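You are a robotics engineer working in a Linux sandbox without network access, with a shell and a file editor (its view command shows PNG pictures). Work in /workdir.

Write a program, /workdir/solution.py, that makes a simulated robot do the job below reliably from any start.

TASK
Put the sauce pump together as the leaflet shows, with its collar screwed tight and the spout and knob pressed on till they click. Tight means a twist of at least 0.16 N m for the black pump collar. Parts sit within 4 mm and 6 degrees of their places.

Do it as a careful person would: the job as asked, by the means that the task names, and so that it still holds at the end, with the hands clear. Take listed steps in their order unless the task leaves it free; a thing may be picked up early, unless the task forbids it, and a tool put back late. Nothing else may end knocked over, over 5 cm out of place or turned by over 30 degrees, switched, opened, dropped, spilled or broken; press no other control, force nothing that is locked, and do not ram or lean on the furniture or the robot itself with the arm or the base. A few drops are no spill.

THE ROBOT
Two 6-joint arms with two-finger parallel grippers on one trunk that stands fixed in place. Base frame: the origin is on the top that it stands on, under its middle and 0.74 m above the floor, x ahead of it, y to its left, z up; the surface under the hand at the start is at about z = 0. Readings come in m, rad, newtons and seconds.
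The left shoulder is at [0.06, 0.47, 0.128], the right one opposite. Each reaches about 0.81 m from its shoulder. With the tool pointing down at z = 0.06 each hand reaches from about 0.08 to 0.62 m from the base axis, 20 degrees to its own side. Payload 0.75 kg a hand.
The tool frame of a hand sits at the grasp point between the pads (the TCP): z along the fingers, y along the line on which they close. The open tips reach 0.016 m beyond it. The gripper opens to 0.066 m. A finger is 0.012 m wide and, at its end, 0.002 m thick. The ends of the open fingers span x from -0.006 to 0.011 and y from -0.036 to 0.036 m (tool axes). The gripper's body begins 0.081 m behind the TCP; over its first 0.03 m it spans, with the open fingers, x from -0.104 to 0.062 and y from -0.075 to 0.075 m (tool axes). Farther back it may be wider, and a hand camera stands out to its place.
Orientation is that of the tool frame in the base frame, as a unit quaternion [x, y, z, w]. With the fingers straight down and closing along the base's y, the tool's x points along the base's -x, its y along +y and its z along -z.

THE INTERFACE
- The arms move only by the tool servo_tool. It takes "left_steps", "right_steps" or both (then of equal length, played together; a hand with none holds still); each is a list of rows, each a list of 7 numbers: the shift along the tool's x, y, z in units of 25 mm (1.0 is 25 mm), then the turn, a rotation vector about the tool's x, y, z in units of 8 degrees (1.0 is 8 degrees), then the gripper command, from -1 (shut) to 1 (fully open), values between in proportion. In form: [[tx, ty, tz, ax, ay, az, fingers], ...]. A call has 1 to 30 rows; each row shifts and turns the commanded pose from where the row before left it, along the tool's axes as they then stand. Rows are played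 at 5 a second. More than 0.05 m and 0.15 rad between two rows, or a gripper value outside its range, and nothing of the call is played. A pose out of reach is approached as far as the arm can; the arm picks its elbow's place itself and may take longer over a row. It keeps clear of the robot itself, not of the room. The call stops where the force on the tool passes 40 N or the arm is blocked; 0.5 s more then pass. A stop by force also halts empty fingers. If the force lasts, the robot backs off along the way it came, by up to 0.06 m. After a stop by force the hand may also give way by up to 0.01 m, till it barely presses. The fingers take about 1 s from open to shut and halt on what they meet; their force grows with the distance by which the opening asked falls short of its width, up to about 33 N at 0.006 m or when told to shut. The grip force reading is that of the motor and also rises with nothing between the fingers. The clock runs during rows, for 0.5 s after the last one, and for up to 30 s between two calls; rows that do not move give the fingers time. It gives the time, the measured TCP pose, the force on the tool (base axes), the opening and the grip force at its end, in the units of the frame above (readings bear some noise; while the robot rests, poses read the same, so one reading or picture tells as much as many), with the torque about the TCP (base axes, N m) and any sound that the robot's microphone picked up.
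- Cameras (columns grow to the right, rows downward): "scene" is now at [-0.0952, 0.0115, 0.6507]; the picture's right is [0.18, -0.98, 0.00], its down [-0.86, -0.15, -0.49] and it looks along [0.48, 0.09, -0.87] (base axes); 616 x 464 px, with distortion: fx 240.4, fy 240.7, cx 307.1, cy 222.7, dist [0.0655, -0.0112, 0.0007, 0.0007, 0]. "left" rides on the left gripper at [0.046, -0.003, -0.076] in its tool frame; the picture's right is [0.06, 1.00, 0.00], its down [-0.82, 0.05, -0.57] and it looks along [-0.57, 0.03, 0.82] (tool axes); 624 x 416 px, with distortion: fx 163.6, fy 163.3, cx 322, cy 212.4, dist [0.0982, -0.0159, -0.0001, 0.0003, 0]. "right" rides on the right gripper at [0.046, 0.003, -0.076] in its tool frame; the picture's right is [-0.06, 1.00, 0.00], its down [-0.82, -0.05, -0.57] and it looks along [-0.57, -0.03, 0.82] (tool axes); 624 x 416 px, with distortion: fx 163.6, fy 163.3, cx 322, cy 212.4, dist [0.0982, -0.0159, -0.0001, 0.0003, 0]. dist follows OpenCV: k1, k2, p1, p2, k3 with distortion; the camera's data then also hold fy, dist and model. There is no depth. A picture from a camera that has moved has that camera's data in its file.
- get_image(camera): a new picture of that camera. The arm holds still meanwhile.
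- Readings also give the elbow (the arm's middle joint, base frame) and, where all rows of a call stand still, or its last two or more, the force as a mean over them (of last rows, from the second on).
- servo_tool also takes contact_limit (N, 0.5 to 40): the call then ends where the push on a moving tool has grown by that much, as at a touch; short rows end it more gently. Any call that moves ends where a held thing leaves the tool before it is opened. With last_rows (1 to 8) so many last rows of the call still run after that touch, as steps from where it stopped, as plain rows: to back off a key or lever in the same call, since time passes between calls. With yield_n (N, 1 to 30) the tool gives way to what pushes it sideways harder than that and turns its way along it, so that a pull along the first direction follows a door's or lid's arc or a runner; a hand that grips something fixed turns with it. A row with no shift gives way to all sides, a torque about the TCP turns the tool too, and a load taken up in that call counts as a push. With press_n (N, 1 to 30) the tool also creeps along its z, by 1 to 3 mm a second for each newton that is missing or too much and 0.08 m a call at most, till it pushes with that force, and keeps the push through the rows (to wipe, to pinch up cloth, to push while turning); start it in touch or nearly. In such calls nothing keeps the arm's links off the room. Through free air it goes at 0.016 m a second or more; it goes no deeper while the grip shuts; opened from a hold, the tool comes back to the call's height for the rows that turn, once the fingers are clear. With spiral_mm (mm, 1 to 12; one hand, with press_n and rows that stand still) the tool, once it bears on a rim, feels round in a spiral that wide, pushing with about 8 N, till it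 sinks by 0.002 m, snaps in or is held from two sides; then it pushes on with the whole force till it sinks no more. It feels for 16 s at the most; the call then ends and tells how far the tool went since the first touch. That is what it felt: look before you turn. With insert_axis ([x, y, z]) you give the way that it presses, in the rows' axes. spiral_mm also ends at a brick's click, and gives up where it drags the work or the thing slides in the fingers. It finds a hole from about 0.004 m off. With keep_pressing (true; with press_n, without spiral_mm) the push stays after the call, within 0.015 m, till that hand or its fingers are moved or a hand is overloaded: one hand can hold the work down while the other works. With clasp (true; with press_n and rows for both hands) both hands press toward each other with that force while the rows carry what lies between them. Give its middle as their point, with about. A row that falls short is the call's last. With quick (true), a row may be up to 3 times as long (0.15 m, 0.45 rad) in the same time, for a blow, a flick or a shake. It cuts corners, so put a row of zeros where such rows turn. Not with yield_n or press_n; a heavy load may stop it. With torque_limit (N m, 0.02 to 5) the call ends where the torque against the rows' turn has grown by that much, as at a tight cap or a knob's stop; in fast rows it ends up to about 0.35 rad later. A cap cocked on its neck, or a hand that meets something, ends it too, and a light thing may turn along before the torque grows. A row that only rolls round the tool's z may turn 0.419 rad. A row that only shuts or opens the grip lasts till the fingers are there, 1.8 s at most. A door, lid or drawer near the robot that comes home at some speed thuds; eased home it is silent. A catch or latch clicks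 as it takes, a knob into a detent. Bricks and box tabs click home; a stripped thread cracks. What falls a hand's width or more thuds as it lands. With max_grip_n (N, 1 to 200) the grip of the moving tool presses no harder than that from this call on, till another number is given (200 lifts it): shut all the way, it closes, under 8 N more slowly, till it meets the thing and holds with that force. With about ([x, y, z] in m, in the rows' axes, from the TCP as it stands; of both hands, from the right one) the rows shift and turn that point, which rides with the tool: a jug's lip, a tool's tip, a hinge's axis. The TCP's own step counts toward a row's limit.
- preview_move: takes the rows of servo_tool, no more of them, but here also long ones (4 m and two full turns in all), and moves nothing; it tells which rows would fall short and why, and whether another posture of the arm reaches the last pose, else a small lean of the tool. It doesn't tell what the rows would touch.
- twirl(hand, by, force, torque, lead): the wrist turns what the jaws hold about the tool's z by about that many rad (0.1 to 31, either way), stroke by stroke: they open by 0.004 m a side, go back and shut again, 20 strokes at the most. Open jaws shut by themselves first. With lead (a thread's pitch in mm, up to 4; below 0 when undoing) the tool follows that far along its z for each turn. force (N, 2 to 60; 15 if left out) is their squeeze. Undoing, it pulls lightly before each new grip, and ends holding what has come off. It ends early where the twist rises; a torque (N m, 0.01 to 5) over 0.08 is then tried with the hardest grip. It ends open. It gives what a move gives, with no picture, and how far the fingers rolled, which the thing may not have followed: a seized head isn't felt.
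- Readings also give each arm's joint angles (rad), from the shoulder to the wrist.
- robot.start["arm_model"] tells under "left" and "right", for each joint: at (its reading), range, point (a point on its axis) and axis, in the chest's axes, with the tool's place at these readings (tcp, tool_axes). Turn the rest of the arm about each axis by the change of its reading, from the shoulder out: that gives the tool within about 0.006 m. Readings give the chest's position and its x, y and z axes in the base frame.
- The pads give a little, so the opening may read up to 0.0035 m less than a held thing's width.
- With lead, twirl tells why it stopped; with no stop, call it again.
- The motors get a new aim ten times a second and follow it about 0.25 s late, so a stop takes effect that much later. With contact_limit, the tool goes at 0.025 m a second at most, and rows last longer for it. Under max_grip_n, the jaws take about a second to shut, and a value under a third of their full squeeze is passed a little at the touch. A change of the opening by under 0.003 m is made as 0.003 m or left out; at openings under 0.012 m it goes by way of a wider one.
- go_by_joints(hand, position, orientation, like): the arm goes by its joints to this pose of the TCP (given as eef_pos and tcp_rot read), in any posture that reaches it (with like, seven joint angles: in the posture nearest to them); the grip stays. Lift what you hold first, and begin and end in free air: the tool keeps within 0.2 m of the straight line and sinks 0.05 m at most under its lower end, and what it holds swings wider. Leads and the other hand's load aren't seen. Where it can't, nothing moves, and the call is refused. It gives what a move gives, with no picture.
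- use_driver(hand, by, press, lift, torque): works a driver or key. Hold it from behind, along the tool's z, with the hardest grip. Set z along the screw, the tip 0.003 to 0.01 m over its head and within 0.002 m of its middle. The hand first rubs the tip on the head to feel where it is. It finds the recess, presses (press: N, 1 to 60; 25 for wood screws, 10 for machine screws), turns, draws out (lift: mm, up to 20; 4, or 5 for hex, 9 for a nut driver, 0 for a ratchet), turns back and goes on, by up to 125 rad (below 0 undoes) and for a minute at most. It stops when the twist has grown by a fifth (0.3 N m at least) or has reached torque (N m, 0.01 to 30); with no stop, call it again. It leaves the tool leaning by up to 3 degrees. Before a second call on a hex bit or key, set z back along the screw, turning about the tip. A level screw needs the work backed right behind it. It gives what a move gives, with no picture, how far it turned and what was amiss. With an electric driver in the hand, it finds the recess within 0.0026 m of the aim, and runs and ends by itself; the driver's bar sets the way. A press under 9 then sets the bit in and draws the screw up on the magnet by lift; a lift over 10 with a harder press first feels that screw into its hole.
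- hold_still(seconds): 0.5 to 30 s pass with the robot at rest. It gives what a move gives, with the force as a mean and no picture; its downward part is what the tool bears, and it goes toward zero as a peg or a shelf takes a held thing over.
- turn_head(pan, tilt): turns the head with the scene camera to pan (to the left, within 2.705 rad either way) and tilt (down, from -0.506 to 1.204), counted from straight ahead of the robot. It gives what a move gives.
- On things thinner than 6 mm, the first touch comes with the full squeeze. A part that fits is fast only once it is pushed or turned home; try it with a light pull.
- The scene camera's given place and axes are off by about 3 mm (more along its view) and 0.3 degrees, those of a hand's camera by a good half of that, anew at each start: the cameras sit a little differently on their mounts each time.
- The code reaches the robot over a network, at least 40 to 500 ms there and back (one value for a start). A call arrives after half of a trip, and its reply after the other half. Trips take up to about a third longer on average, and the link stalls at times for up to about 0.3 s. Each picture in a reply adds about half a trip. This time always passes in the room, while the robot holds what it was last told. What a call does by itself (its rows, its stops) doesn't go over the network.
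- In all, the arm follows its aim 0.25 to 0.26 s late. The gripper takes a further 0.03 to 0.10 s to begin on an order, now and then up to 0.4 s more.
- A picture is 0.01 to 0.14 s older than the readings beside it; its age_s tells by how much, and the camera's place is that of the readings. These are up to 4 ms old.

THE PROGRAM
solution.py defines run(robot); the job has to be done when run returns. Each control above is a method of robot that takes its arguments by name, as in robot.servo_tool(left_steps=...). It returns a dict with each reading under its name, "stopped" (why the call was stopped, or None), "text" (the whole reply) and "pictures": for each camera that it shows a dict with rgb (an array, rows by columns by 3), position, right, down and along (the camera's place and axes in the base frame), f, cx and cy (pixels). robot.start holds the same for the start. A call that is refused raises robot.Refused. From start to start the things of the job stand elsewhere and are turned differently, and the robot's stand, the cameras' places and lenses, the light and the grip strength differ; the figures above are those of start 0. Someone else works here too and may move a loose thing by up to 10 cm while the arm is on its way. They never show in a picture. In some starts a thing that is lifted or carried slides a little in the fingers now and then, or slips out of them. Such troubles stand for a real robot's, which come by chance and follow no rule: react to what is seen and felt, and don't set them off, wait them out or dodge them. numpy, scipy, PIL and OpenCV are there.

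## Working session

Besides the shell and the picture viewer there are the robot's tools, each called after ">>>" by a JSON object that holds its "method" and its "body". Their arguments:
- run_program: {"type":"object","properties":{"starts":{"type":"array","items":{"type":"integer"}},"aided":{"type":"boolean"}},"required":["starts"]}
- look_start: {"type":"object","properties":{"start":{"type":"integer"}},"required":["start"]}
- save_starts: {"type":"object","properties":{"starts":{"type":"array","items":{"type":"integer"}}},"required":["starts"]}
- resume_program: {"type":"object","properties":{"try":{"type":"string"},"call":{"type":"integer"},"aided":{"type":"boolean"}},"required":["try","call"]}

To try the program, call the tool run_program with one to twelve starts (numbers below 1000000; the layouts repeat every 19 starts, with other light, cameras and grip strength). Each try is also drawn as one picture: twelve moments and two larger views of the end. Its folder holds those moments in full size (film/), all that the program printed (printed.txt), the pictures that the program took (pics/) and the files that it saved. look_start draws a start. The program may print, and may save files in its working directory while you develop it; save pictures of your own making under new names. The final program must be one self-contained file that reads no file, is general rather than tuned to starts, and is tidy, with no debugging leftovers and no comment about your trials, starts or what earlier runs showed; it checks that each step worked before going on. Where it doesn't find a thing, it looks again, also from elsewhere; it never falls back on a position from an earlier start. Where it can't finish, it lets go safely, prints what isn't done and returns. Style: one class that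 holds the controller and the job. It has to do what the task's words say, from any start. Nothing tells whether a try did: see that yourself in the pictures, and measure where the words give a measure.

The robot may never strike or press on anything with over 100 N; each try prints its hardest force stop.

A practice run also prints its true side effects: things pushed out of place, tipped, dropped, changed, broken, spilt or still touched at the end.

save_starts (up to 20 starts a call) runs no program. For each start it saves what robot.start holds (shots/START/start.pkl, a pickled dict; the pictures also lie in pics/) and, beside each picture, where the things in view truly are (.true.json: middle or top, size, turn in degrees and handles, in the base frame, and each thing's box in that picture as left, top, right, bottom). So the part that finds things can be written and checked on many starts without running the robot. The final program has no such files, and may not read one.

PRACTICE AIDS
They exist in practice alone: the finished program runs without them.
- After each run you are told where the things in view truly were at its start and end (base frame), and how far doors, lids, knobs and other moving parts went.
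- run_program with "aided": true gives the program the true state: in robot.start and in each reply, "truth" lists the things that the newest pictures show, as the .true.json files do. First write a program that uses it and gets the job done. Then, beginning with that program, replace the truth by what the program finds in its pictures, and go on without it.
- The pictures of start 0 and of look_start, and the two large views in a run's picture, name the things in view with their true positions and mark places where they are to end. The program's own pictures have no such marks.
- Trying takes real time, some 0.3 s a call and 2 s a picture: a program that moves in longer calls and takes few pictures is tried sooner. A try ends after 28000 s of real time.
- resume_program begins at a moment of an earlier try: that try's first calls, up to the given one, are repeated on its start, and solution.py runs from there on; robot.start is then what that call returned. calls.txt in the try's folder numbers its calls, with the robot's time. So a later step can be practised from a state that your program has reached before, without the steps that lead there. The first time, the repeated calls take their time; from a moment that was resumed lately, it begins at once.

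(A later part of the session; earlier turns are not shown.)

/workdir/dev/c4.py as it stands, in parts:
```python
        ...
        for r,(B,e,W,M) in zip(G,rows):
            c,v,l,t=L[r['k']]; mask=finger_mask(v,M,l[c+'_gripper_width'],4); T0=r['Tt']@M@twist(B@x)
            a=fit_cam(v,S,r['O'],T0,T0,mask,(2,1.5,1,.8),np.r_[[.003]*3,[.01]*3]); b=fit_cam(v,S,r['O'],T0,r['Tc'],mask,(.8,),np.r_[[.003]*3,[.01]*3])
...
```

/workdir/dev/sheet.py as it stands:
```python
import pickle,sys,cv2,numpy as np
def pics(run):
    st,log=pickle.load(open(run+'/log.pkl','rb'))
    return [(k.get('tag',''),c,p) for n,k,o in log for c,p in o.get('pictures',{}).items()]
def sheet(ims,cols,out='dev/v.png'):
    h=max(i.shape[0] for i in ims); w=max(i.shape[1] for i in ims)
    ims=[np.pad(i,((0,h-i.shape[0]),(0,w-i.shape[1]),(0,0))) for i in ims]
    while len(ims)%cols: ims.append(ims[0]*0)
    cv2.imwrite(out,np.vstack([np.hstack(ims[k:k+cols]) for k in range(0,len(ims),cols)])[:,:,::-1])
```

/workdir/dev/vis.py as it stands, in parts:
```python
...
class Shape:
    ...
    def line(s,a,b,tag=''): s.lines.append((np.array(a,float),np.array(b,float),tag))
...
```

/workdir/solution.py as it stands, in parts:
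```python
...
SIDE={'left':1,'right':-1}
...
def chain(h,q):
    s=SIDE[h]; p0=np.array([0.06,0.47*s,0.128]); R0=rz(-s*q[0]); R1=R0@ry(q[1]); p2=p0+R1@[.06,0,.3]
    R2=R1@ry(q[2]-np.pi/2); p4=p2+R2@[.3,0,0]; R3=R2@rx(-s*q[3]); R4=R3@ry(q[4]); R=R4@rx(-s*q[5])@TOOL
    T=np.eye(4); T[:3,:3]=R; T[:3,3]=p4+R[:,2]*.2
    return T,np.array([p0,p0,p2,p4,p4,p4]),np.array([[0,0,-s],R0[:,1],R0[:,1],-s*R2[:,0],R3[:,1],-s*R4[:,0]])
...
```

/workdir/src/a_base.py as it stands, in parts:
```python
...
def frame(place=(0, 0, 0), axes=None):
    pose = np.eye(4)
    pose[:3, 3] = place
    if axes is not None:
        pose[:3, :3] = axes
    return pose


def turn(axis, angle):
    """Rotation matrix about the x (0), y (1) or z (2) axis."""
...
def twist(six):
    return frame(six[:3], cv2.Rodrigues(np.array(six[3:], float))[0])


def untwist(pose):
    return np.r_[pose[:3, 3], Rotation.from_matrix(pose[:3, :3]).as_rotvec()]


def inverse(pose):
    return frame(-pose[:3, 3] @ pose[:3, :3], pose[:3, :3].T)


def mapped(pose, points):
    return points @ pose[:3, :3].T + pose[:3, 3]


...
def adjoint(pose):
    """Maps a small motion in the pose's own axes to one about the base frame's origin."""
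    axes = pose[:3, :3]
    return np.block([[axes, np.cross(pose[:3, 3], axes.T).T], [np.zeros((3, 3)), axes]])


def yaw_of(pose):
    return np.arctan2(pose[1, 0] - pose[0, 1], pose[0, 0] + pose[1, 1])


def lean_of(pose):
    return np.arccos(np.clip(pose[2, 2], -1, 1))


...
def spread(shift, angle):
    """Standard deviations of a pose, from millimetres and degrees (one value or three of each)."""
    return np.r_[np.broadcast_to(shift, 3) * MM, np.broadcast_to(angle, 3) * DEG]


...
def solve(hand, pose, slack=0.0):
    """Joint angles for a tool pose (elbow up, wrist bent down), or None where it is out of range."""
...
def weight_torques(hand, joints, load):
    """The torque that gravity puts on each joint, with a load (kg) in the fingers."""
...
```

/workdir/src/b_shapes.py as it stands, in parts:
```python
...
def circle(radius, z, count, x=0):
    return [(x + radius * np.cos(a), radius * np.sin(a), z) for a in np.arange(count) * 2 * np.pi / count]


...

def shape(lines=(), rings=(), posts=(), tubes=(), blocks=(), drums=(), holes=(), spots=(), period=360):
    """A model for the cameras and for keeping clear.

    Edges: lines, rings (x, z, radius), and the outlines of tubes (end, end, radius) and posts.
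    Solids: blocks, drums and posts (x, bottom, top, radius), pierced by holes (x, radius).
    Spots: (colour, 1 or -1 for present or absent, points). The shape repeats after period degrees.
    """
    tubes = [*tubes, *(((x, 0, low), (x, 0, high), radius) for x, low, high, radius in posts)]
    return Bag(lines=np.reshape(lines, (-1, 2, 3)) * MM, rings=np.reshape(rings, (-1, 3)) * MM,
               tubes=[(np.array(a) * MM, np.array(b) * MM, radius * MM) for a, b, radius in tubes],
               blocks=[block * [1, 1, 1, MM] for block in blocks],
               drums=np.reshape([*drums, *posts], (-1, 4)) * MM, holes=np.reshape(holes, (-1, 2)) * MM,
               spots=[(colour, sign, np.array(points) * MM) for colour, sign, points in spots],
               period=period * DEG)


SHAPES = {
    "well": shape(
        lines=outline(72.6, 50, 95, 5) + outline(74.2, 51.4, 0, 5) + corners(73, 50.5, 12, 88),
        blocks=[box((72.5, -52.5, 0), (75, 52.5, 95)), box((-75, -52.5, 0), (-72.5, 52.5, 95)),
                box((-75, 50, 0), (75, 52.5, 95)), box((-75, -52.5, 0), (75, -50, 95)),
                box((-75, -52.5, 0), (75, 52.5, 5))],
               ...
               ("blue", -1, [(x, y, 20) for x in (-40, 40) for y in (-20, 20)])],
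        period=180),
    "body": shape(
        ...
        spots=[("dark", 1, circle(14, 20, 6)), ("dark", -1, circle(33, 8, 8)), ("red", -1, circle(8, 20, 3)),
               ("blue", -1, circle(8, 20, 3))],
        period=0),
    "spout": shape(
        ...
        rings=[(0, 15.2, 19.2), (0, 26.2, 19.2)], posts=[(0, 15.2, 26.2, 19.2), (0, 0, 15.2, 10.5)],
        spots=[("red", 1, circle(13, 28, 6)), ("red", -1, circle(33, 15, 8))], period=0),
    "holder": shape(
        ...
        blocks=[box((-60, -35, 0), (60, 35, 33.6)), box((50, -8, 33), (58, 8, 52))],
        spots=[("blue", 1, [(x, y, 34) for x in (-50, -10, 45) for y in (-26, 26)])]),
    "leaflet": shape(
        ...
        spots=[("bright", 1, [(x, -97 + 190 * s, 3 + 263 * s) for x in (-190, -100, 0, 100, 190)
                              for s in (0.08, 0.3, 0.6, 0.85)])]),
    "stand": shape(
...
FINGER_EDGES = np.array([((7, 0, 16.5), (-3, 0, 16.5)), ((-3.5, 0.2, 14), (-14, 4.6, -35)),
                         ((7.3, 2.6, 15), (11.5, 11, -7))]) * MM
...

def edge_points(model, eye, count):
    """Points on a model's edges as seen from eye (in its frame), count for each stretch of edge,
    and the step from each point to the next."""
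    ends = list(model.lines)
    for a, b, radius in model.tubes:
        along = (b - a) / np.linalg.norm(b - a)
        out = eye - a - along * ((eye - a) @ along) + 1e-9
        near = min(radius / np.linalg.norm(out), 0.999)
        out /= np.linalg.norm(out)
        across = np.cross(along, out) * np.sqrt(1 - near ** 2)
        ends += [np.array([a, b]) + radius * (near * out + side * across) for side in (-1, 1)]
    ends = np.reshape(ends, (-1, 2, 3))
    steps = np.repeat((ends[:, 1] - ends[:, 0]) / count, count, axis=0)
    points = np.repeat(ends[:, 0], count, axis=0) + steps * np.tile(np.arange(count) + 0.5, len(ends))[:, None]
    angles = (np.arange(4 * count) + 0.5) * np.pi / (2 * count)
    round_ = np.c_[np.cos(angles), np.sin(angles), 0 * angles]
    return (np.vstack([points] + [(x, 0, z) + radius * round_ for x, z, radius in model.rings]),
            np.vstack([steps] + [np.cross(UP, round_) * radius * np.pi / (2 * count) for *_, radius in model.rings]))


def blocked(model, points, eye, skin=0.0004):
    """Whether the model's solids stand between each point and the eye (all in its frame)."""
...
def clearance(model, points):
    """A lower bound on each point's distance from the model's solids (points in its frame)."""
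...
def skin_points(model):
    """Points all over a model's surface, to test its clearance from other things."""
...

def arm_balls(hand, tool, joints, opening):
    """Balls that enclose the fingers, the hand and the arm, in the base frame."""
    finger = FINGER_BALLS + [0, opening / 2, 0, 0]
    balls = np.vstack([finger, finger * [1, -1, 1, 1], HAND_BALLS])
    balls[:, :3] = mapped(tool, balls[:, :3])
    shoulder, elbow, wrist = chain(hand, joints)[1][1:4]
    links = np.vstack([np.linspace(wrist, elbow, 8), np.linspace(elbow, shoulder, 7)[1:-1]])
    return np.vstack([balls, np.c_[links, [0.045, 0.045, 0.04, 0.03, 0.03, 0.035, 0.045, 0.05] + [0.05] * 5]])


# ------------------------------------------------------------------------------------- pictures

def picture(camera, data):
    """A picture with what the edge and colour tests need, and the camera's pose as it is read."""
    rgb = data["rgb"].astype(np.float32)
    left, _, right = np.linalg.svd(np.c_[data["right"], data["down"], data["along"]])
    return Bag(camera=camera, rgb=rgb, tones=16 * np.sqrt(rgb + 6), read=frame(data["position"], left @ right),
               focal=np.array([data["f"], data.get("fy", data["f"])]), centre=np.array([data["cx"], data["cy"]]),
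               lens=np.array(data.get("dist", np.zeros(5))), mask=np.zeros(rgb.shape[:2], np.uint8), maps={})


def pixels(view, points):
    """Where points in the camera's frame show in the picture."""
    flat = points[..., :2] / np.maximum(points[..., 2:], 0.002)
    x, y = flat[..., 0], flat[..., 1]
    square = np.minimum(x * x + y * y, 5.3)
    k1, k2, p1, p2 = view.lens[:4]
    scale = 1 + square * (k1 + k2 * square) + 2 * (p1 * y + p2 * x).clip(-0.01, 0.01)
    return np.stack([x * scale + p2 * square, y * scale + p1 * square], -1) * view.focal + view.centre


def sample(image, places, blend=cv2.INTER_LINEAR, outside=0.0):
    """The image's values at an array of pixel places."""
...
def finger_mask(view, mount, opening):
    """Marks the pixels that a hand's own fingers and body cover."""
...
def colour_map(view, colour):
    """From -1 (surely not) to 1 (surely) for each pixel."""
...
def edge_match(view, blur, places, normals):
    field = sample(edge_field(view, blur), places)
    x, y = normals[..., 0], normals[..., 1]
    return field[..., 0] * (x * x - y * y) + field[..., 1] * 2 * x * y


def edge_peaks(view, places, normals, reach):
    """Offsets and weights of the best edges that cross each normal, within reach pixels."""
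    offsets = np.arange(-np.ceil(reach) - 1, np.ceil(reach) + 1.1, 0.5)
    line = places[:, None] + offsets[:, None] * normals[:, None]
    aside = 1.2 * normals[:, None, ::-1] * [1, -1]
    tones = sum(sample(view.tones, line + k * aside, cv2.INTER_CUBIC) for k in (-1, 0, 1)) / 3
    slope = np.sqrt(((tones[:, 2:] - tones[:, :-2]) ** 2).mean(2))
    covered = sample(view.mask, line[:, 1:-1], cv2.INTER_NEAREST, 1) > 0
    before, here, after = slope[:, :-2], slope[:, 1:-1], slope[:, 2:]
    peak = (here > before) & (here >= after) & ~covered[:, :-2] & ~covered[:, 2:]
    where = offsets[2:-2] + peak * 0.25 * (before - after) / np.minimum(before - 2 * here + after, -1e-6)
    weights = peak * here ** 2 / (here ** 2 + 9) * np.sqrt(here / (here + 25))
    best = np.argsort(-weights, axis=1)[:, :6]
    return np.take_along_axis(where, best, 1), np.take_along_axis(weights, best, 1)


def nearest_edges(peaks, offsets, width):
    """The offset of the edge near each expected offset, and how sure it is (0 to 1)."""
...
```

View /workdir/dev/v.png

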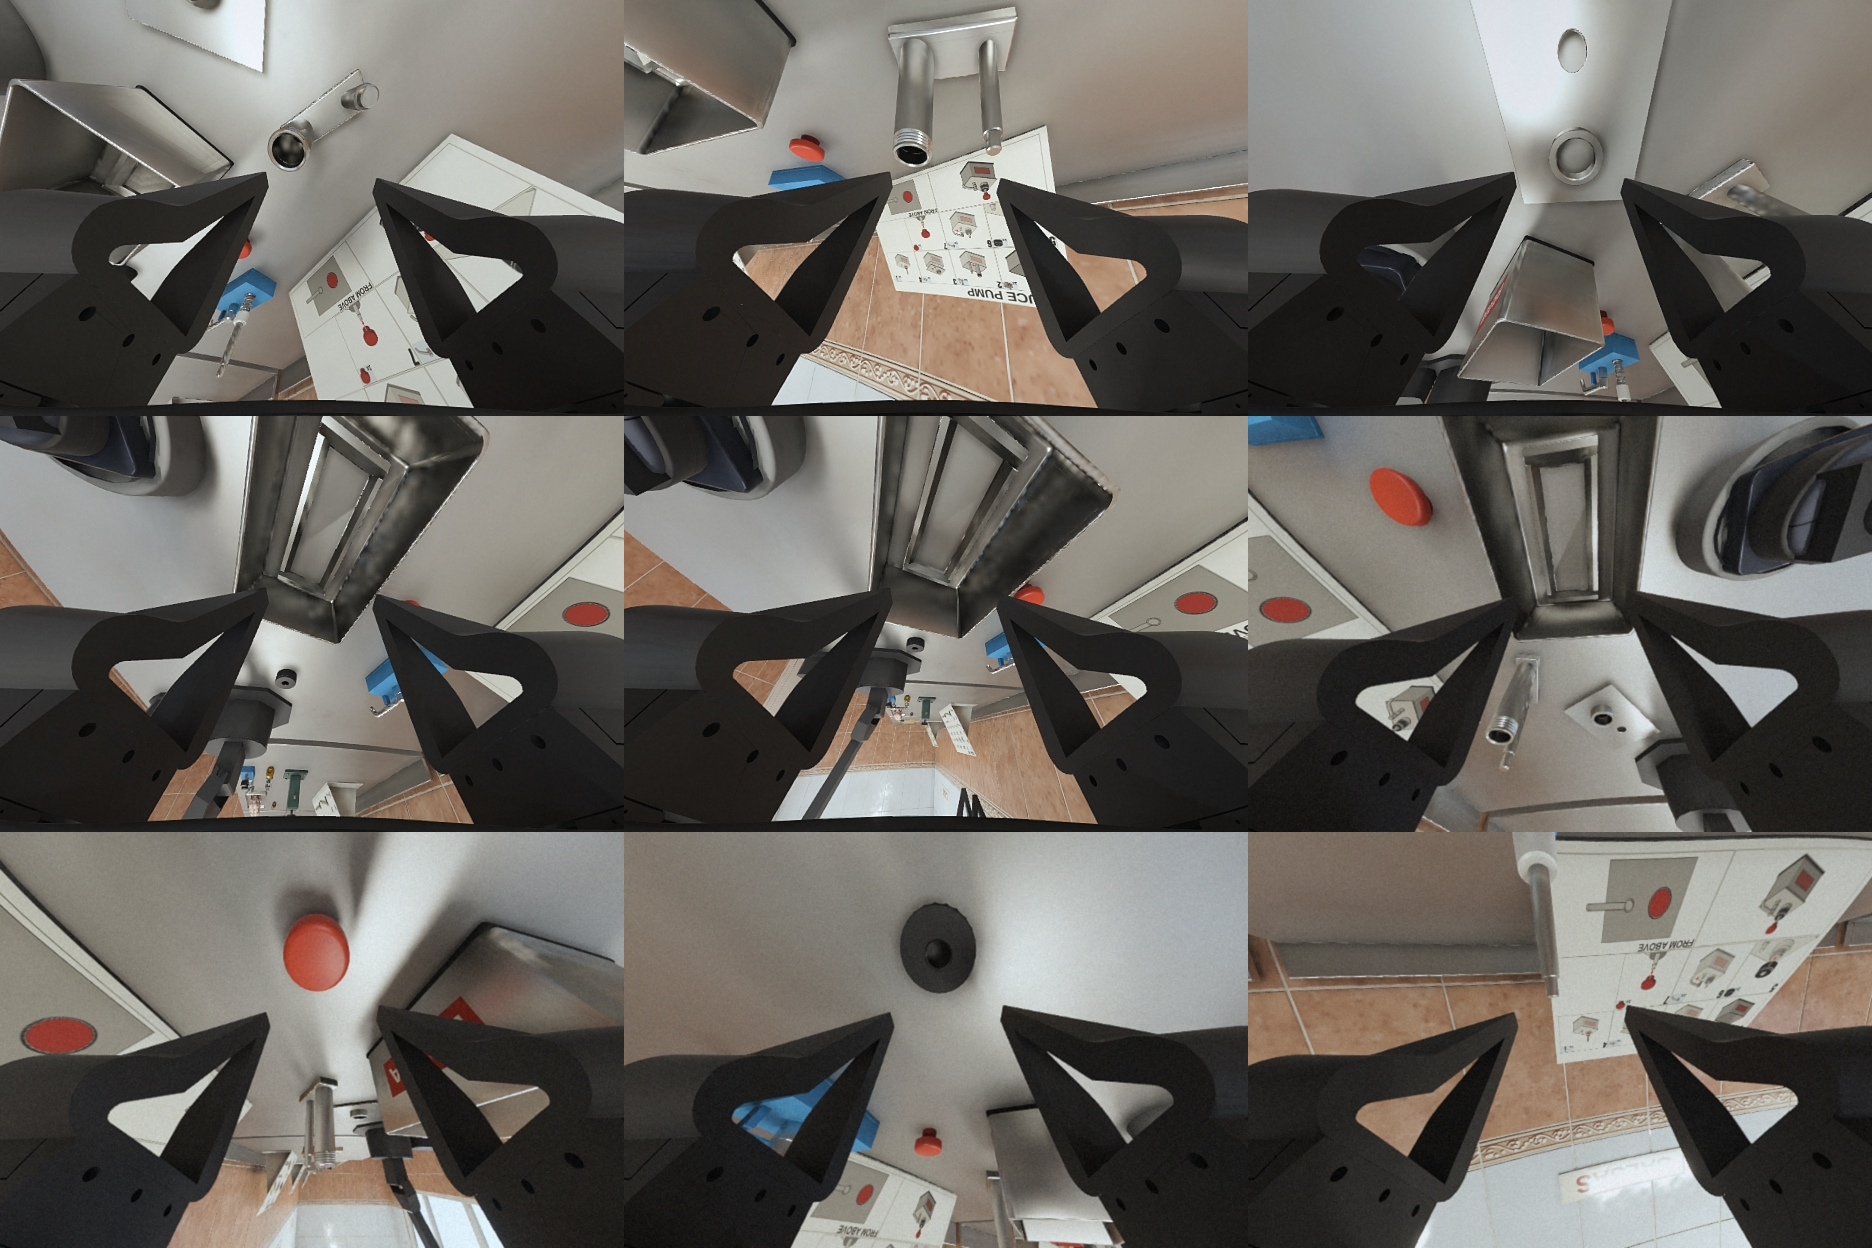

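View /workdir/dev/v2.png

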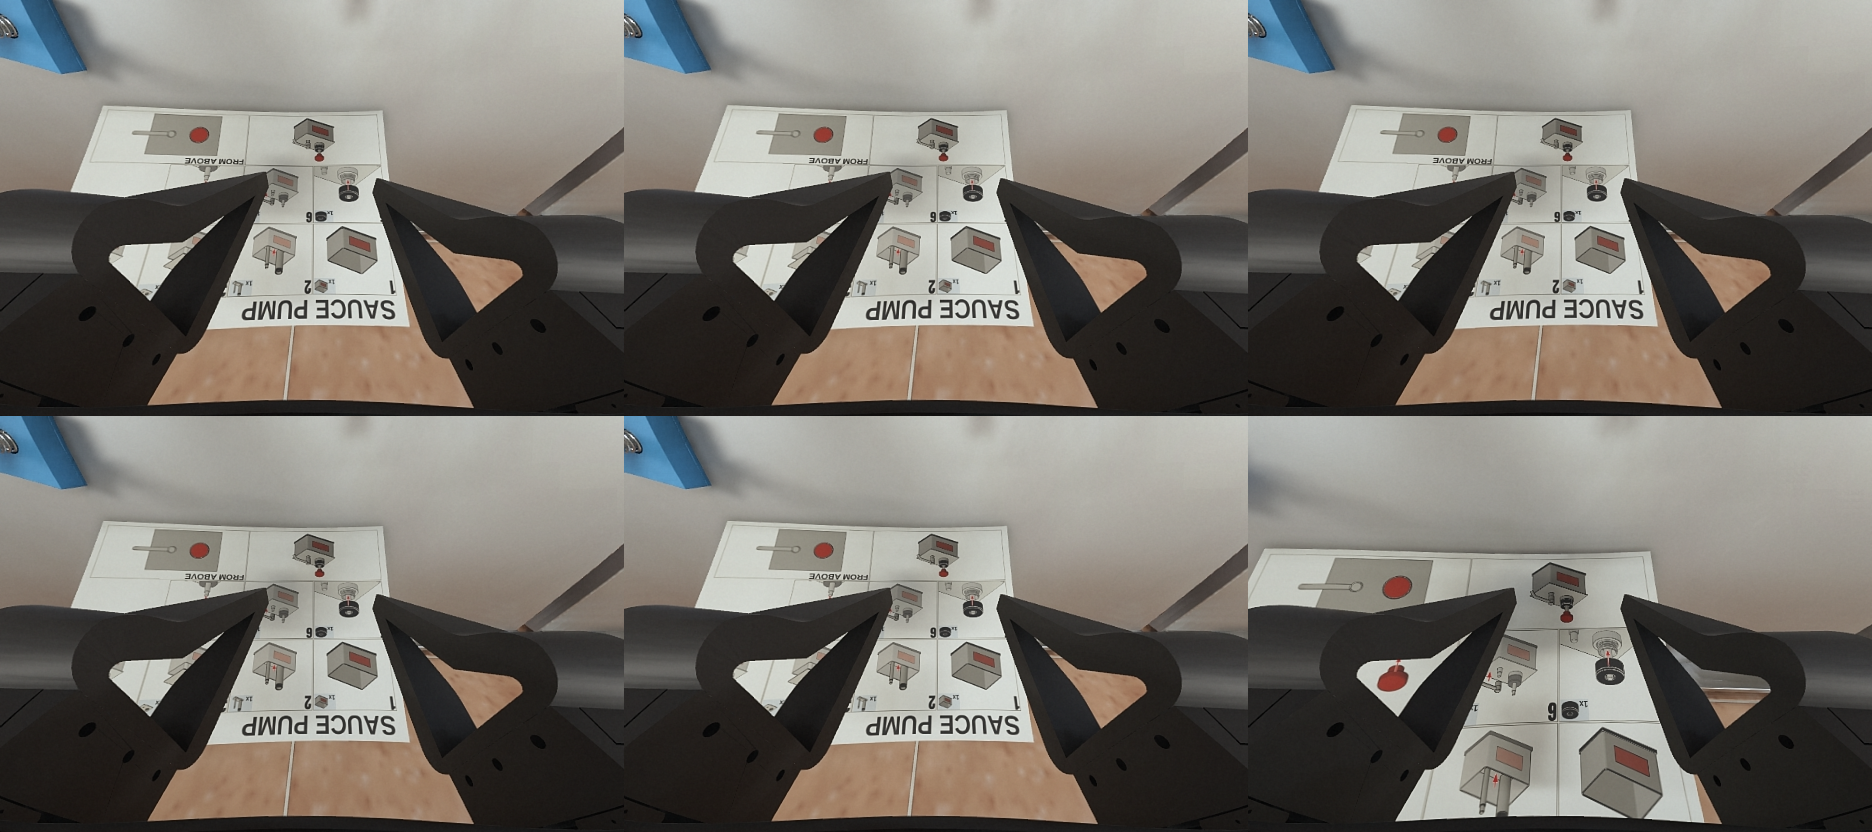

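```bash
cd /workdir && cat > src/d_filter.py <<'EOF'
class Trouble(Exception):
    """A step did not go as it should."""


class PumpFitter:
    """Estimates where things are, plans and plays the arms' moves, and does the job."""

    def __init__(self, robot):
        self.robot = robot
        self.random = np.random.default_rng(0)
        self.readings, self.joints, self.aims = {}, {}, {}
        self.grips = dict.fromkeys(SIDE, FULL_OPENING)
        self.ways = {hand: np.zeros(6) for hand in SIDE}
        self.trims = {hand: np.zeros(6) for hand in SIDE}
        self.slots, size = {}, 0
        for name in (*SIDE, *EYES.values(), *THINGS):
            self.slots[name] = slice(size, size + (24 if name in SIDE else 6))
            size = self.slots[name].stop
        self.state, self.cov = np.zeros(size), np.zeros((size, size))
        self.parents, self.anchors = {}, {}
        self.mirages = {name: [] for name in THINGS}
        self.note(robot.start)
        for camera, eye in EYES.items():
            read = picture(camera, robot.start["pictures"][camera]).read
            if camera in SIDE:
                self.cov[self.slots[camera], self.slots[camera]] = np.diag(ARM_ERRORS ** 2)
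                self.put(eye, camera, inverse(self.read_pose(camera)) @ read, spread(2.2, 0.2))
            else:
                self.put(eye, None, read, spread((2.5, 2.5, 4), 0.3))

    # ----------------------------------------------------------------------------------- filter

    def read_pose(self, hand):
        return frame(self.readings[hand + "_eef_pos"], Rotation.from_quat(self.readings[hand + "_tcp_rot"]).as_matrix())

    def note(self, reply):
        """Takes in the readings of a reply."""
        self.readings.update(reply)
        for hand in SIDE:
            self.follow(hand, self.read_pose(hand))
        return reply

    def follow(self, hand, pose):
        """Sets a hand's joints from its pose as read; what was learnt of its wobble fades as it moves."""
        joints = np.delete(self.readings[hand + "_joint angles"], 2)
        for _ in range(3):
            tool, points, axes = chain(hand, joints)
            rates = adjoint(inverse(tool)) @ np.r_[np.cross(points, axes).T, axes.T]
            joints = joints + np.linalg.solve(rates.T @ rates + 1e-6 * np.eye(6), rates.T @ untwist(inverse(tool) @ pose))
        keep = np.exp(-2 * np.linalg.norm(joints - self.joints.get(hand, joints)))
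        wobble = slice(self.slots[hand].stop - 6, self.slots[hand].stop)
        self.state[wobble] *= keep
        self.cov[wobble] *= keep
        self.cov[:, wobble] *= keep
        self.cov[wobble, wobble] += np.diag((1 - keep ** 2) * ARM_ERRORS[-6:] ** 2)
        self.joints[hand] = joints

    def held(self, hand):
        return next((name for name in PARTS if self.parents.get(name) == hand), None)

    def load(self, hand):
        return PARTS[self.held(hand)].mass if self.held(hand) else 0.0

    def known(self):
        return [name for name in THINGS if name in self.parents]

    def family(self, root):
        """A thing and all that sits in or on it."""
        return [root] + [name for child in THINGS if self.parents.get(child) == root for name in self.family(child)]

    def true_tool(self, hand, joints, state=None):
        """Where the tool truly is at these joint readings, and how that follows from the arm's errors."""
        stand, offsets, flex, wobble = (self.state if state is None else state)[self.slots[hand]].reshape(4, 6)
        torques = weight_torques(hand, joints, self.load(hand))
        tool, points, axes = chain(hand, joints + offsets + flex * torques)
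        shoulder = frame(SHOULDER[hand])
        tool = shoulder @ twist(stand) @ inverse(shoulder) @ tool @ twist(wobble)
        columns = np.r_[np.cross(points, axes).T, axes.T]
        return tool, np.c_[adjoint(shoulder), columns, columns * torques, adjoint(tool)]

    def joints_for(self, hand, tool, slack=0.0):
        """The joint readings at which the tool truly has this pose, or None where it is out of reach."""
        stand, offsets, flex, wobble = self.state[self.slots[hand]].reshape(4, 6)
        shoulder = frame(SHOULDER[hand])
        joints = solve(hand, shoulder @ inverse(shoulder @ twist(stand)) @ tool @ inverse(twist(wobble)), slack)
        return None if joints is None else joints - offsets - flex * weight_torques(hand, joints, self.load(hand))

    def located(self, name, state=None):
        """The pose of a hand, camera or thing, and how its small motions follow from the state's."""
        state = self.state if state is None else state
        if name is None:
            return np.eye(4), np.zeros((6, len(state)))
        pose, rates = self.located(self.parents.get(name), state)
        if name in SIDE:
            pose, rates[:, self.slots[name]] = self.true_tool(name, self.joints[name], state)
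        else:
            pose = pose @ self.anchors[name] @ twist(state[self.slots[name]])
            rates[:, self.slots[name]] = adjoint(pose)
        return pose, rates

    def pose(self, name, within=None):
        return inverse(self.located(within)[0]) @ self.located(name)[0]

    def put(self, name, parent, anchor, doubt):
        """Starts a fresh estimate of a thing, in its parent's frame (None is the table)."""
        slot = self.slots[name]
        self.parents[name], self.anchors[name] = parent, anchor
        self.state[slot] = self.cov[slot] = self.cov[:, slot] = 0
        self.cov[slot, slot] = np.diag(doubt ** 2)

    def attach(self, name, parent):
        """From now on the thing moves with this parent."""
        (pose, rates), (base, base_rates) = self.located(name), self.located(parent)
        change = np.eye(len(self.state))
        change[self.slots[name]] = adjoint(inverse(pose)) @ (rates - base_rates)
        self.cov = change @ self.cov @ change.T
        self.parents[name], self.anchors[name] = parent, inverse(base) @ pose
        self.state[self.slots[name]] = 0

    def loosened(self, name, doubt):
        """The covariance if a thing may have moved: about the pads if it is held, else about its foot."""
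        pose, parent = self.pose(name), self.parents[name]
        pivot = self.pose(parent) @ frame(PAD) if parent in SIDE else frame(pose[:3, 3])
        effect = adjoint(inverse(pose) @ pivot) * doubt
        cov = self.cov.copy()
        cov[self.slots[name], self.slots[name]] += effect @ effect.T
        return cov

EOF
cat > src/e_vision.py <<'EOF'
    # ----------------------------------------------------------------------------------- vision

    def shoot(self, camera):
        view = picture(camera, self.robot.get_image(camera=camera)["pictures"][camera])
        view.eye = EYES[camera]
        if camera in SIDE:
            self.follow(camera, view.read @ inverse(self.anchors[view.eye]))
            view.mask = finger_mask(view, self.pose(view.eye, camera), self.readings[camera + "_gripper_width"])
        else:
            self.anchors[view.eye] = view.read
        view.balls = np.vstack([self.balls(hand, self.joints[hand]) for hand in SIDE if hand != camera])
        return view

    def balls(self, hand, joints, opening=None):
        opening = self.readings[hand + "_gripper_width"] if opening is None else opening
        return arm_balls(hand, self.true_tool(hand, joints)[0], joints, opening)

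    def in_sight(self, view, points, state=None, but=()):
        """Whether each point (base frame) shows in the picture, with nothing known in front of it."""
        camera = self.located(view.eye, state)[0]
        eye, local = camera[:3, 3], mapped(inverse(camera), points)
        seen = (local[:, 2] > 0.015) & (np.hypot(local[:, 0], local[:, 1]) < 1.9 * local[:, 2])
        seen &= sample(view.mask, pixels(view, local), cv2.INTER_NEAREST, 1) == 0
        for name in (*self.known(), None):
            if name not in but and seen.any():
                back = inverse(self.located(name, state)[0])
                seen[seen] = ~blocked(SHAPES[name or "stand"], mapped(back, points[seen]), mapped(back, eye))
        rays, centres = points[seen] - eye, view.balls[:, :3] - eye
        lengths = np.linalg.norm(rays, axis=1)[:, None]
        along = (rays / lengths @ centres.T).clip(0, lengths)
        aside = (centres ** 2).sum(1) - 2 * along * (rays / lengths @ centres.T) + along ** 2
        seen[seen] = (aside > view.balls[:, 3] ** 2).all(1)
        return seen

    def marks(self, view, names, state):
        """The points on these things' edges that should show in the picture."""
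        eye, count, parts = self.located(view.eye, state)[0][:3, 3], 10, []
        for index, name in enumerate(names):
            pose = self.located(name, state)[0]
            model = fingers(self.readings[name + "_gripper_width"]) if name in SIDE else SHAPES[name]
            points, steps = edge_points(model, mapped(inverse(pose), eye), count)
            parts.append((points, steps, np.full(len(points), index), mapped(pose, points)))
        points, steps, owners, world = map(np.concatenate, zip(*parts))
        seen = self.in_sight(view, world, state) | np.isin(np.array(names), list(SIDE))[owners]
        return Bag(names=names, points=points[seen], steps=steps[seen], owners=owners[seen],
                   edges=np.flatnonzero(seen) // count)

    def projected(self, view, marks, state):
        """Where the marks show, their normals and weights, and how they move with their things' poses."""
        camera, camera_rates = self.located(view.eye, state)
        located = [self.located(name, state) for name in marks.names]
        poses = np.array([inverse(camera) @ pose for pose, _ in located])
        axes = poses[marks.owners, :3, :3]
        local = np.einsum("nij,nj->ni", axes, marks.points) + poses[marks.owners, :3, 3]
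        places = pixels(view, local)
        slopes = np.stack([pixels(view, local + 1e-5 * axes[..., k]) - places for k in range(3)], -1) / 1e-5
        along = np.einsum("nij,nj->ni", slopes, marks.steps)
        lengths = np.linalg.norm(along, axis=1) + 1e-9
        return Bag(places=places, normals=along[:, ::-1] * [1, -1] / lengths[:, None], weights=np.minimum(lengths / 4, 1),
                   slopes=np.concatenate([slopes, np.cross(marks.points[:, None], slopes)], -1),
                   scales=view.focal[0] / np.linalg.norm(local, axis=1),
                   rates=np.array([adjoint(inverse(pose)) @ (rates - camera_rates) for pose, rates in located]))

    def guesses(self, view, marks, cov):
        """Changes of the state, as likely as cov says, that lay the marks on edges of the picture."""
        shown = self.projected(view, marks, self.state)
        values, vectors = np.linalg.eigh(cov)
        root = vectors * np.sqrt(values.clip(0))
        moves = np.einsum("nij,njk->nik", shown.slopes, (shown.rates @ root)[marks.owners])
        basis = np.linalg.eigh(np.einsum("n,nij,nik->jk", shown.weights, moves, moves, optimize=True))[1][:, :-8:-1]
        moves = (moves @ basis).astype(np.float32)
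        squares = (moves ** 2).sum(1)
        reach = np.sqrt(shown.weights @ squares ** 2 / (shown.weights @ squares + 1e-9)) + 1e-3
        if reach.max() < 1.3:
            return []
        crowd = self.random.normal(0, 1.3, (2500, len(reach))) * (reach > 0.5)
        pull = 0.004 * np.sqrt(shown.weights.sum())
        for blur in (4, 2.5, 2.5, 1.5, 1.5, 1, 1):
            if blur > 1.5 * reach.max():
                continue
            places = shown.places.astype(np.float32) + np.tensordot(crowd.astype(np.float32), moves, (1, 2))
            scores = edge_match(view, blur, places, shown.normals) @ shown.weights - pull * (crowd ** 2).sum(1)
            best = distinct(crowd * reach, scores, 1.3 * blur, 30)
            leaders, crowd = crowd[best], np.repeat(crowd[best], 30, axis=0)
            crowd += self.random.normal(size=crowd.shape) * np.minimum(0.5 * blur / reach, 0.4) * (reach > 0.5)
            crowd[::30] = leaders
        return list(leaders[:5] @ (root @ basis).T)

    def refined(self, view, names, cov, step):
        """Fits the things to the picture's edges from a guessed step of the state (an iterated Kalman update)."""
        marks = self.marks(view, names, self.state + step)
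        count, edges = len(names), np.unique(marks.edges, return_inverse=True)[1]
        member = np.eye(count)[marks.owners]
        same_edge = np.eye(edges.max(initial=0) + 1)[edges]
        gain, shares, surety = np.zeros((6 * count, 6 * count)), np.zeros(count), np.zeros(count)
        pulls = np.zeros(6 * count)
        rates = np.zeros((6 * count, len(step)))
        for width in (2.0, 1.3, 0.8, 0.8) if len(edges) else ():
            shown = self.projected(view, marks, self.state + step)
            rates = shown.rates.reshape(6 * count, -1)
            slopes = np.einsum("nk,ni,nij->nkj", member, shown.normals, shown.slopes).reshape(len(edges), -1)
            peaks = edge_peaks(view, shown.places, shown.normals, 2.5 * width + 1, np.isin(names, list(SIDE))[marks.owners])
            prior, start = rates @ cov @ rates.T, slopes @ (rates @ step)
            bias = 0.25 ** 2 + (shown.scales * np.array([SHAPES.get(name, FINGERS).blur for name in names])[marks.owners]) ** 2
            offsets = np.zeros(len(edges))
            for _ in range(4):
                found, sure = nearest_edges(peaks, offsets, width)
                weights = shown.weights * sure / (0.7 * width) ** 2
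                # The points of one edge share an error of the model, so they count as less than their sum.
                shared = same_edge.T @ (slopes * weights[:, None])
                total = same_edge.T @ weights + same_edge.sum(0) / (same_edge.T @ bias)
                weighted = weights[:, None] * (slopes - same_edge @ (shared / total[:, None]))
                information = weighted.T @ slopes
                solved = np.linalg.solve(np.eye(6 * count) + information @ prior,
                                         np.c_[weighted.T @ (found + start), information])
                pulls, gain = solved[:, 0], solved[:, 1:]
                offsets = slopes @ (prior @ pulls) - start
            step = cov @ (rates.T @ pulls)
            shares, surety = member.T @ shown.weights, member.T @ (shown.weights * sure)
        strain = pulls @ rates @ step
        return Bag(step=step, cov=cov, rates=rates, gain=gain, score=(surety - 0.35 * shares).sum() - 0.15 * strain,
                   shares=dict(zip(names, shares)), sure=dict(zip(names, surety / (shares + 1e-9))))

    def fitted(self, view, names, cov):
        marks = self.marks(view, names, self.state)
        steps = [np.zeros_like(self.state)] + (self.guesses(view, marks, cov) if len(marks.points) > 8 else [])
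        return max((self.refined(view, names, cov, step) for step in steps), key=lambda fit: fit.score)

    def accept(self, fit):
        spill = fit.cov @ fit.rates.T
        cov = fit.cov - spill @ fit.gain @ spill.T
        self.state, self.cov = self.state + fit.step, (cov + cov.T) / 2

    def hue(self, view, name, state):
        """How well the picture's colours suit a thing: from -1 to 1, and 0 where that can't be seen."""
        pose, camera, votes = self.located(name, state)[0], self.located(view.eye, state)[0], [[], []]
        for colour, sign, points in SHAPES[name].spots:
            points = mapped(pose, points)
            points = mapped(inverse(camera), points[self.in_sight(view, points, state)])
            if len(points):
                votes[sign < 0].append(sign * sample(colour_map(view, colour), pixels(view, points)).mean())
        return min(np.mean(votes[0] or 0), min(votes[1], default=1) + 0.5)

    def verdicts(self, view, fit):
        """For each thing that shows enough of itself: how surely it is where the fit has it (0 to 1)."""
        return {name: sure + 0.3 * min(self.hue(view, name, self.state + fit.step), 0) * SHAPES[name].vivid
                for name, sure in fit.sure.items() if name in SHAPES and fit.shares[name] > 6}

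    def look(self, camera, *watched):
        """Takes a picture and learns from it; watched things are also sought a little way off."""
        view = self.shoot(camera)
        names = self.known()
        fit = self.fitted(view, names, self.cov)
        for name in watched:
            if name in names:
                other = self.fitted(view, names, self.loosened(name, SLIDE if self.parents[name] in SIDE else NUDGE))
                if other.score > fit.score + 2 + 0.04 * sum(other.shares[kin] for kin in self.family(name)):
                    fit = other
        view.verdicts = self.verdicts(view, fit)
        trusted = [name for name in names if view.verdicts.get(name, 0) > SURE]
        if trusted:
            self.accept(self.refined(view, trusted, fit.cov, fit.step))
        return view

    def sightings(self, view, root, rest, near):
        """Poses on the table at which a thing, resting in this way, would best explain the picture."""
        camera = self.pose(view.eye)
        eye, back = camera[:3, 3], inverse(camera).astype(np.float32)
        family = [(SHAPES[name], rest @ self.pose(name, root)) for name in self.family(root)]
        height = max(mapped(pose, model.skin)[:, 2].max() for model, pose in family)
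        pace = 3.2 * np.hypot(eye[2], 0.25 * eye[2] + 0.05) / view.focal[0] * (2 if root == "leaflet" else 1)
        spots = np.mgrid[-0.3:0.75:pace, -0.7:0.7:pace, height:height + 1:2].reshape(3, -1).T
        spots = spots[np.linalg.norm(spots[:, :2] - near[:2], axis=1) < near[2]]
        spots = spots[self.in_sight(view, spots, but=self.family(root))] * [1, 1, 0]
        for name in (*self.known(), None):
            if name not in self.family(root):
                spots = spots[clearance(SHAPES[name or "stand"], mapped(inverse(self.pose(name)), spots + 0.007 * UP)) > 0.012]
        for mirage in self.mirages[root]:
            spots = spots[np.linalg.norm(spots[:, :2] - mirage[:2], axis=1) > 0.02]
        if not len(spots):
            return []
        bearings = np.arctan2(*(spots - eye).T[1::-1])
        distance = np.median(np.linalg.norm((spots - eye)[:, :2], axis=1))
        period = 2 * np.pi if len(family) > 1 or lean_of(rest) > 0.1 else SHAPES[root].period
        rows = []
        for aspect in np.arange(0, period + 1e-3, 10 * DEG):
            local_eye = turn(2, -aspect) @ [-distance, 0, eye[2]]
            cos, sin = (wave(bearings + aspect).astype(np.float32)[:, None] for wave in (np.cos, np.sin))

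            def shown(points):
                x, y, z = points.T.astype(np.float32)
                world = np.stack([cos * x - sin * y, sin * x + cos * y, z + 0 * cos], -1)
                return pixels(view, mapped(back, world + spots[:, None].astype(np.float32)))

            def facing(points):
                return ~np.any([blocked(model, mapped(inverse(pose), points), mapped(inverse(pose), local_eye))
                                for model, pose in family], axis=0)

            edges = [(mapped(pose, points), steps @ pose[:3, :3].T) for model, pose in family
                     for points, steps in [edge_points(model, mapped(inverse(pose), local_eye), 8)]]
            points, steps = map(np.vstack, zip(*edges))
            lengths = np.cumsum(np.linalg.norm(steps, axis=1) * facing(points))
            chosen = np.searchsorted(lengths, (np.arange(48) + 0.5) / 48 * lengths[-1])
            places = shown(points[chosen])
            along = shown(points[chosen] + steps[chosen]) - places
            normals = along[..., ::-1] * [1, -1] / (np.linalg.norm(along, axis=-1, keepdims=True) + 1e-6)
            scores = edge_match(view, 1.5, places, normals).mean(1)
            for colour, sign, points in SHAPES[root].spots:
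                points = mapped(rest, points)
                points = points[facing(points)]
                if len(points):
                    votes = sign * sample(colour_map(view, colour), shown(points), outside=-sign).mean(1)
                    scores += 0.06 * (1 + SHAPES[root].vivid) * (votes - 1)
            best = np.argsort(-scores)[:40]
            rows.append(np.c_[scores[best], spots[best, :2], bearings[best] + aspect])
        rows = np.vstack(rows)
        keys = np.c_[rows[:, 1:3] / pace, 4 * np.cos(rows[:, 3]) * (period > 0), 4 * np.sin(rows[:, 3]) * (period > 0)]
        return [frame((x, y, 0), turn(2, yaw)) @ rest for _, x, y, yaw in rows[distinct(keys, rows[:, 0], 1.6, 20)]]

    def find(self, view, root, near=(0.22, 0.0, 0.6), rests=(np.eye(4),)):
        """Seeks a thing on the table within a circle (x, y, radius), and tells whether it was found."""
        self.put(root, None, frame(-UP), spread(0, 0))
        if root == "holder":
            for name, anchor in STOWED.items():
                if name not in self.parents:
                    self.put(name, root, anchor, spread(0.7, (0.6, 0.6, 2)))
        family, best = self.family(root), (-np.inf, None)
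        for pose in [pose for rest in rests for pose in self.sightings(view, root, rest, np.array(near))]:
            for doubt in (spread((6, 6, 0.2), (0.1, 0.1, 7)), spread((3, 3, 0.2), (0.1, 0.1, 3))):
                self.put(root, None, pose, spread(0, 0))
                fit = self.refined(view, family, self.loosened(root, doubt), np.zeros_like(self.state))
                pose = self.located(root, self.state + fit.step)[0]
            shares = sum(fit.shares.values())
            sure = sum(fit.sure[name] * fit.shares[name] for name in family) / (shares + 2)
            merit = sure + 0.15 * (1 + SHAPES[root].vivid) * (self.hue(view, root, self.state + fit.step) - 1) * bool(SHAPES[root].spots)
            if merit > best[0] and self.gap(mapped(pose, SHAPES[root].skin), family).min() > -0.006:
                best = (merit, pose)
        self.merit = best[0]
        if best[0] < FOUND:
            for name in family if root == "holder" else [root]:
                del self.parents[name]
            return False
        self.put(root, None, best[1], spread(0, 0))
        self.accept(self.refined(view, family, self.loosened(root, spread((8, 8, 0.2), (0.1, 0.1, 5))), np.zeros_like(self.state)))
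        return True

    def gap(self, points, but=()):
        """How far each point lies from the things (all but these) and from the robot's stand."""
        return np.min([clearance(SHAPES[name or "stand"], mapped(inverse(self.pose(name)), points))
                       for name in (*self.known(), None) if name not in but], axis=0)

EOF
cat > src/c_job.py <<'EOF'
# ------------------------------------------------------------------------------------------ job

PAD = np.array([2, 0, 10]) * MM
PARTS = {
    "body": Bag(mass=0.15),
    "lid": Bag(mass=0.1),
    "plunger": Bag(mass=0.03),
    "collar": Bag(mass=0.02),
    "spout": Bag(mass=0.03),
    "knob": Bag(mass=0.02),
}
THINGS = ("well", "holder", "leaflet", *PARTS)
STOWED = {"plunger": frame((-0.030, 0, 0.006)), "spout": frame((0.020, 0, 0.034))}
EYES = {camera: camera + " eye" for camera in (*SIDE, "scene")}

# What is unknown of an arm: its stand, its joints' offsets, their flex under load, and the rest (wobble).
ARM_ERRORS = np.r_[spread(3.5, 0.4), np.array([1.2, 1.2, 1.5, 2.8, 2.8, 2.5]) * DEG,
                   0, 0.005, 0.01, 0.03, 0.03, 0, spread(0.5, 0.15)]
SLIDE = spread((3, 0.5, 4), (3, 8, 6))
NUDGE = spread((8, 8, 0), (0, 0, 6))
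SURE, FOUND = 0.5, 0.4


EOF
python3 - <<'EOF'
import re
s=open('/workdir/src/b_shapes.py').read()
s=s.replace('''def shape(lines=(), rings=(), posts=(), tubes=(), blocks=(), drums=(), holes=(), spots=(), period=360):''','''def shape(lines=(), rings=(), posts=(), tubes=(), blocks=(), drums=(), holes=(), spots=(), period=360,
          vivid=False, blur=0.25):''')
s=s.replace('''    Spots: (colour, 1 or -1 for present or absent, points). The shape repeats after period degrees.
    """''','''    Spots: (colour, 1 or -1 for present or absent, points); a vivid thing is known by them.
    The shape repeats after period degrees, and its edges are true to blur millimetres.
    """''')
s=s.replace('''    return Bag(lines=np.reshape(lines, (-1, 2, 3)) * MM, rings=np.reshape(rings, (-1, 3)) * MM,
               tubes=[(np.array(a) * MM, np.array(b) * MM, radius * MM) for a, b, radius in tubes],
               blocks=[block * [1, 1, 1, MM] for block in blocks],
               drums=np.reshape([*drums, *posts], (-1, 4)) * MM, holes=np.reshape(holes, (-1, 2)) * MM,
               spots=[(colour, sign, np.array(points) * MM) for colour, sign, points in spots],
               period=period * DEG)
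''','''    model = Bag(lines=np.reshape(lines, (-1, 2, 3)) * MM, rings=np.reshape(rings, (-1, 3)) * MM,
                tubes=[(np.array(a) * MM, np.array(b) * MM, radius * MM) for a, b, radius in tubes],
                blocks=[block * [1, 1, 1, MM] for block in blocks],
                drums=np.reshape([*drums, *posts], (-1, 4)) * MM, holes=np.reshape(holes, (-1, 2)) * MM,
                spots=[(colour, sign, np.array(points) * MM) for colour, sign, points in spots],
                period=period * DEG, vivid=vivid, blur=blur * MM)
    model.skin = skin_points(model)
    return model
''')
# move the functions that shape() needs ahead of the table
a=s.index('def edge_points('); b=s.index('def arm_balls(')
funcs=s[a:b]; s=s[:a]+s[b:]
k=s.index('def shape(')
s=s[:k]+funcs+s[k:]
s=s.replace('''        period=180),''','''        period=180, blur=0.4),''')
s=s.replace('''("blue", -1, circle(8, 20, 3))],
        period=0),''','''("blue", -1, circle(8, 20, 3))],
        period=0, vivid=True),''')
s=s.replace('''("red", -1, circle(33, 15, 8))], period=0),''','''("red", -1, circle(33, 15, 8))], period=0, vivid=True),''')
s=s.replace('''for y in (-26, 26)])]),''','''for y in (-26, 26)])], vivid=True, blur=0.4),''')
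s=s.replace('''for s in (0.08, 0.3, 0.6, 0.85)])]),''','''for s in (0.08, 0.3, 0.6, 0.85)])], blur=2),''')
s=s.replace('''def arm_balls(''','''def fingers(opening):
    return shape(lines=[(line + [0, opening / 2, 0]) * [1, side, 1] / MM for line in FINGER_EDGES for side in (-1, 1)])


FINGERS = fingers(FULL_OPENING)


def arm_balls(''')
s=s.replace('def edge_peaks(view, places, normals, reach):','def edge_peaks(view, places, normals, reach, unmasked):')
s=s.replace('covered = sample(view.mask, line[:, 1:-1], cv2.INTER_NEAREST, 1) > 0','covered = (sample(view.mask, line[:, 1:-1], cv2.INTER_NEAREST, 1) > 0) & ~unmasked[:, None]')
s=s.replace('''    return np.stack([x * scale + p2 * square, y * scale + p1 * square], -1) * view.focal + view.centre''','''    return np.stack([(x * scale + p2 * square) * view.focal[0] + view.centre[0],
                     (y * scale + p1 * square) * view.focal[1] + view.centre[1]], -1)''')
s=s.replace('''focal=np.array([data["f"], data.get("fy", data["f"])]), centre=np.array([data["cx"], data["cy"]]),
               lens=np.array(data.get("dist", np.zeros(5))), mask''','''focal=(float(data["f"]), float(data.get("fy", data["f"]))), centre=(float(data["cx"]), float(data["cy"])),
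               lens=[float(k) for k in data.get("dist", np.zeros(5))], mask''')
s=s.rstrip('\n')+'''


def distinct(keys, scores, apart, count):
    """The indices of the best scores whose keys lie this far apart."""
    order, chosen = np.argsort(-scores), []
    while len(order) and len(chosen) < count:
        chosen.append(order[0])
        order = order[np.linalg.norm(keys[order] - keys[order[0]], axis=1) > apart]
    return chosen


'''
open('/workdir/src/b_shapes.py','w').write(s)
EOF
cat > dev/build.sh <<'EOF'
#!/bin/bash
# build.sh [extra files]: concatenates src (+ extras) into solution.py; dev/core.py is always the plain build
cd /workdir
cat src/*.py > dev/core.py
cat src/*.py "$@" > solution.py
python3 -c "import ast;ast.parse(open('/workdir/solution.py').read())"
EOF
chmod +x dev/build.sh; cat src/*.py > dev/core.py
cat > dev/tools.py <<'EOF'
# ---- practice only
import pickle, time, json
np.set_printoptions(precision=4, suppress=True, linewidth=200)
NAMES={'steel sauce well':'well','pump body':'body','pump lid':'lid','pump plunger':'plunger','black pump collar':'collar','pump spout':'spout','red pump knob':'knob','pump parts holder':'holder','leaflet':'leaflet'}
CENTRE={'well':(0,0,.0475),'body':(0,0,.057),'lid':(0,0,.012),'plunger':(0,0,.072),'collar':(0,0,.01),'spout':(.0375,0,.015),'knob':(0,0,.014),'holder':(0,0,.026),'leaflet':(0,0,.1325)}
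def truth_error(s,things,names=None):
    out={}
    for t in things:
        n=NAMES.get(t['name'])
        if n in s.parents and (names is None or n in names):
            T=s.pose(n); p=SHAPES[n].period
            dy=(yaw_of(T)-t['yaw']*DEG+p/2)%p-p/2 if p else 0
            out[n]=np.r_[(mapped(T,np.array(CENTRE[n]))-t['centre'])/MM,dy/DEG,lean_of(T)/DEG-t['tilt']]
    return out
def show(e): return ' '.join('%s(%s)'%(n,' '.join('%.1f'%a for a in v)) for n,v in e.items())
def overlay(s,view,k=2,names=None):
    im=cv2.resize(view.rgb.astype(np.uint8),None,fx=k,fy=k,interpolation=cv2.INTER_CUBIC)
    names=names or s.known()
    if not names: return im
    m=s.marks(view,names,s.state)
    if len(m.points):
        p=s.projected(view,m,s.state); v=getattr(view,'verdicts',{})
        for u,o in zip(p.places,m.owners):
            q=v.get(names[o]); col=(0,255,255) if q is None else (0,255,0) if q>SURE else (255,0,255)
            cv2.circle(im,tuple(int(a) for a in np.round(((u+.5)*k-.5)*8)),8,col,-1,cv2.LINE_AA,3)
    return im
EOF
cat > dev/t1.py <<'EOF'
import sys; sys.path.insert(0,'/workdir/dev')
exec(open('/workdir/dev/core.py').read()); exec(open('/workdir/dev/tools.py').read())
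from sheet import sheet
class Fake:
    def __init__(s,st): s.start=st; s.next=st
    def get_image(s,camera): return s.next
ims=[]
for S in map(int,sys.argv[1:]):
    st=pickle.load(open(f'shots/{S}/start.pkl','rb')); tr=json.load(open(f'shots/{S}/pics/000_scene.true.json'))['things']
    s=PumpFitter(Fake(st)); v=s.shoot('scene'); t=time.time(); txt=[]
    for n in ('leaflet','well','holder','knob','collar','lid','body'):
        ok=s.find(v,n); e=truth_error(s,tr,[n]).get(n)
        txt.append('%s %.2f %s'%(n,s.merit,'-' if e is None else '%.0f/%.0f%s'%(np.hypot(*e[:2]),e[3],' BAD' if np.hypot(*e[:2])>15 or abs(e[3])>12 else '')))
    print(S,' | '.join(txt),'%.1fs'%(time.time()-t),flush=True)
    ims.append(overlay(s,v)[:620,200:1100])
sheet(ims[:6],2)
EOF
python3 dev/t1.py 0 13 17 4
```

```text
0 leaflet 0.63 215/179 BAD | well 0.75 3/1 | holder -inf - | knob 0.80 3/0 | collar 0.80 2/0 | lid 0.83 3/-0 | body 0.55 391/159 BAD 8.7s
13 leaflet 0.67 417/177 BAD | well 0.64 49/1 BAD | holder 0.73 21/2 BAD | knob 0.31 - | collar 0.82 4/0 | lid 0.87 8/-0 | body 0.85 4/-1 9.4s
17 leaflet 0.59 214/-175 BAD | well 0.78 1/0 | holder -inf - | knob 0.21 - | collar 0.82 3/0 | lid 0.87 4/-0 | body 0.83 6/0 11.9s
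4 leaflet 0.61 156/180 BAD | well 0.63 345/-63 BAD | holder 0.81 5/0 | knob 0.82 5/0 | collar 0.84 4/0 | lid 0.66 782/154 BAD | body 0.86 6/-0 11.6s
```

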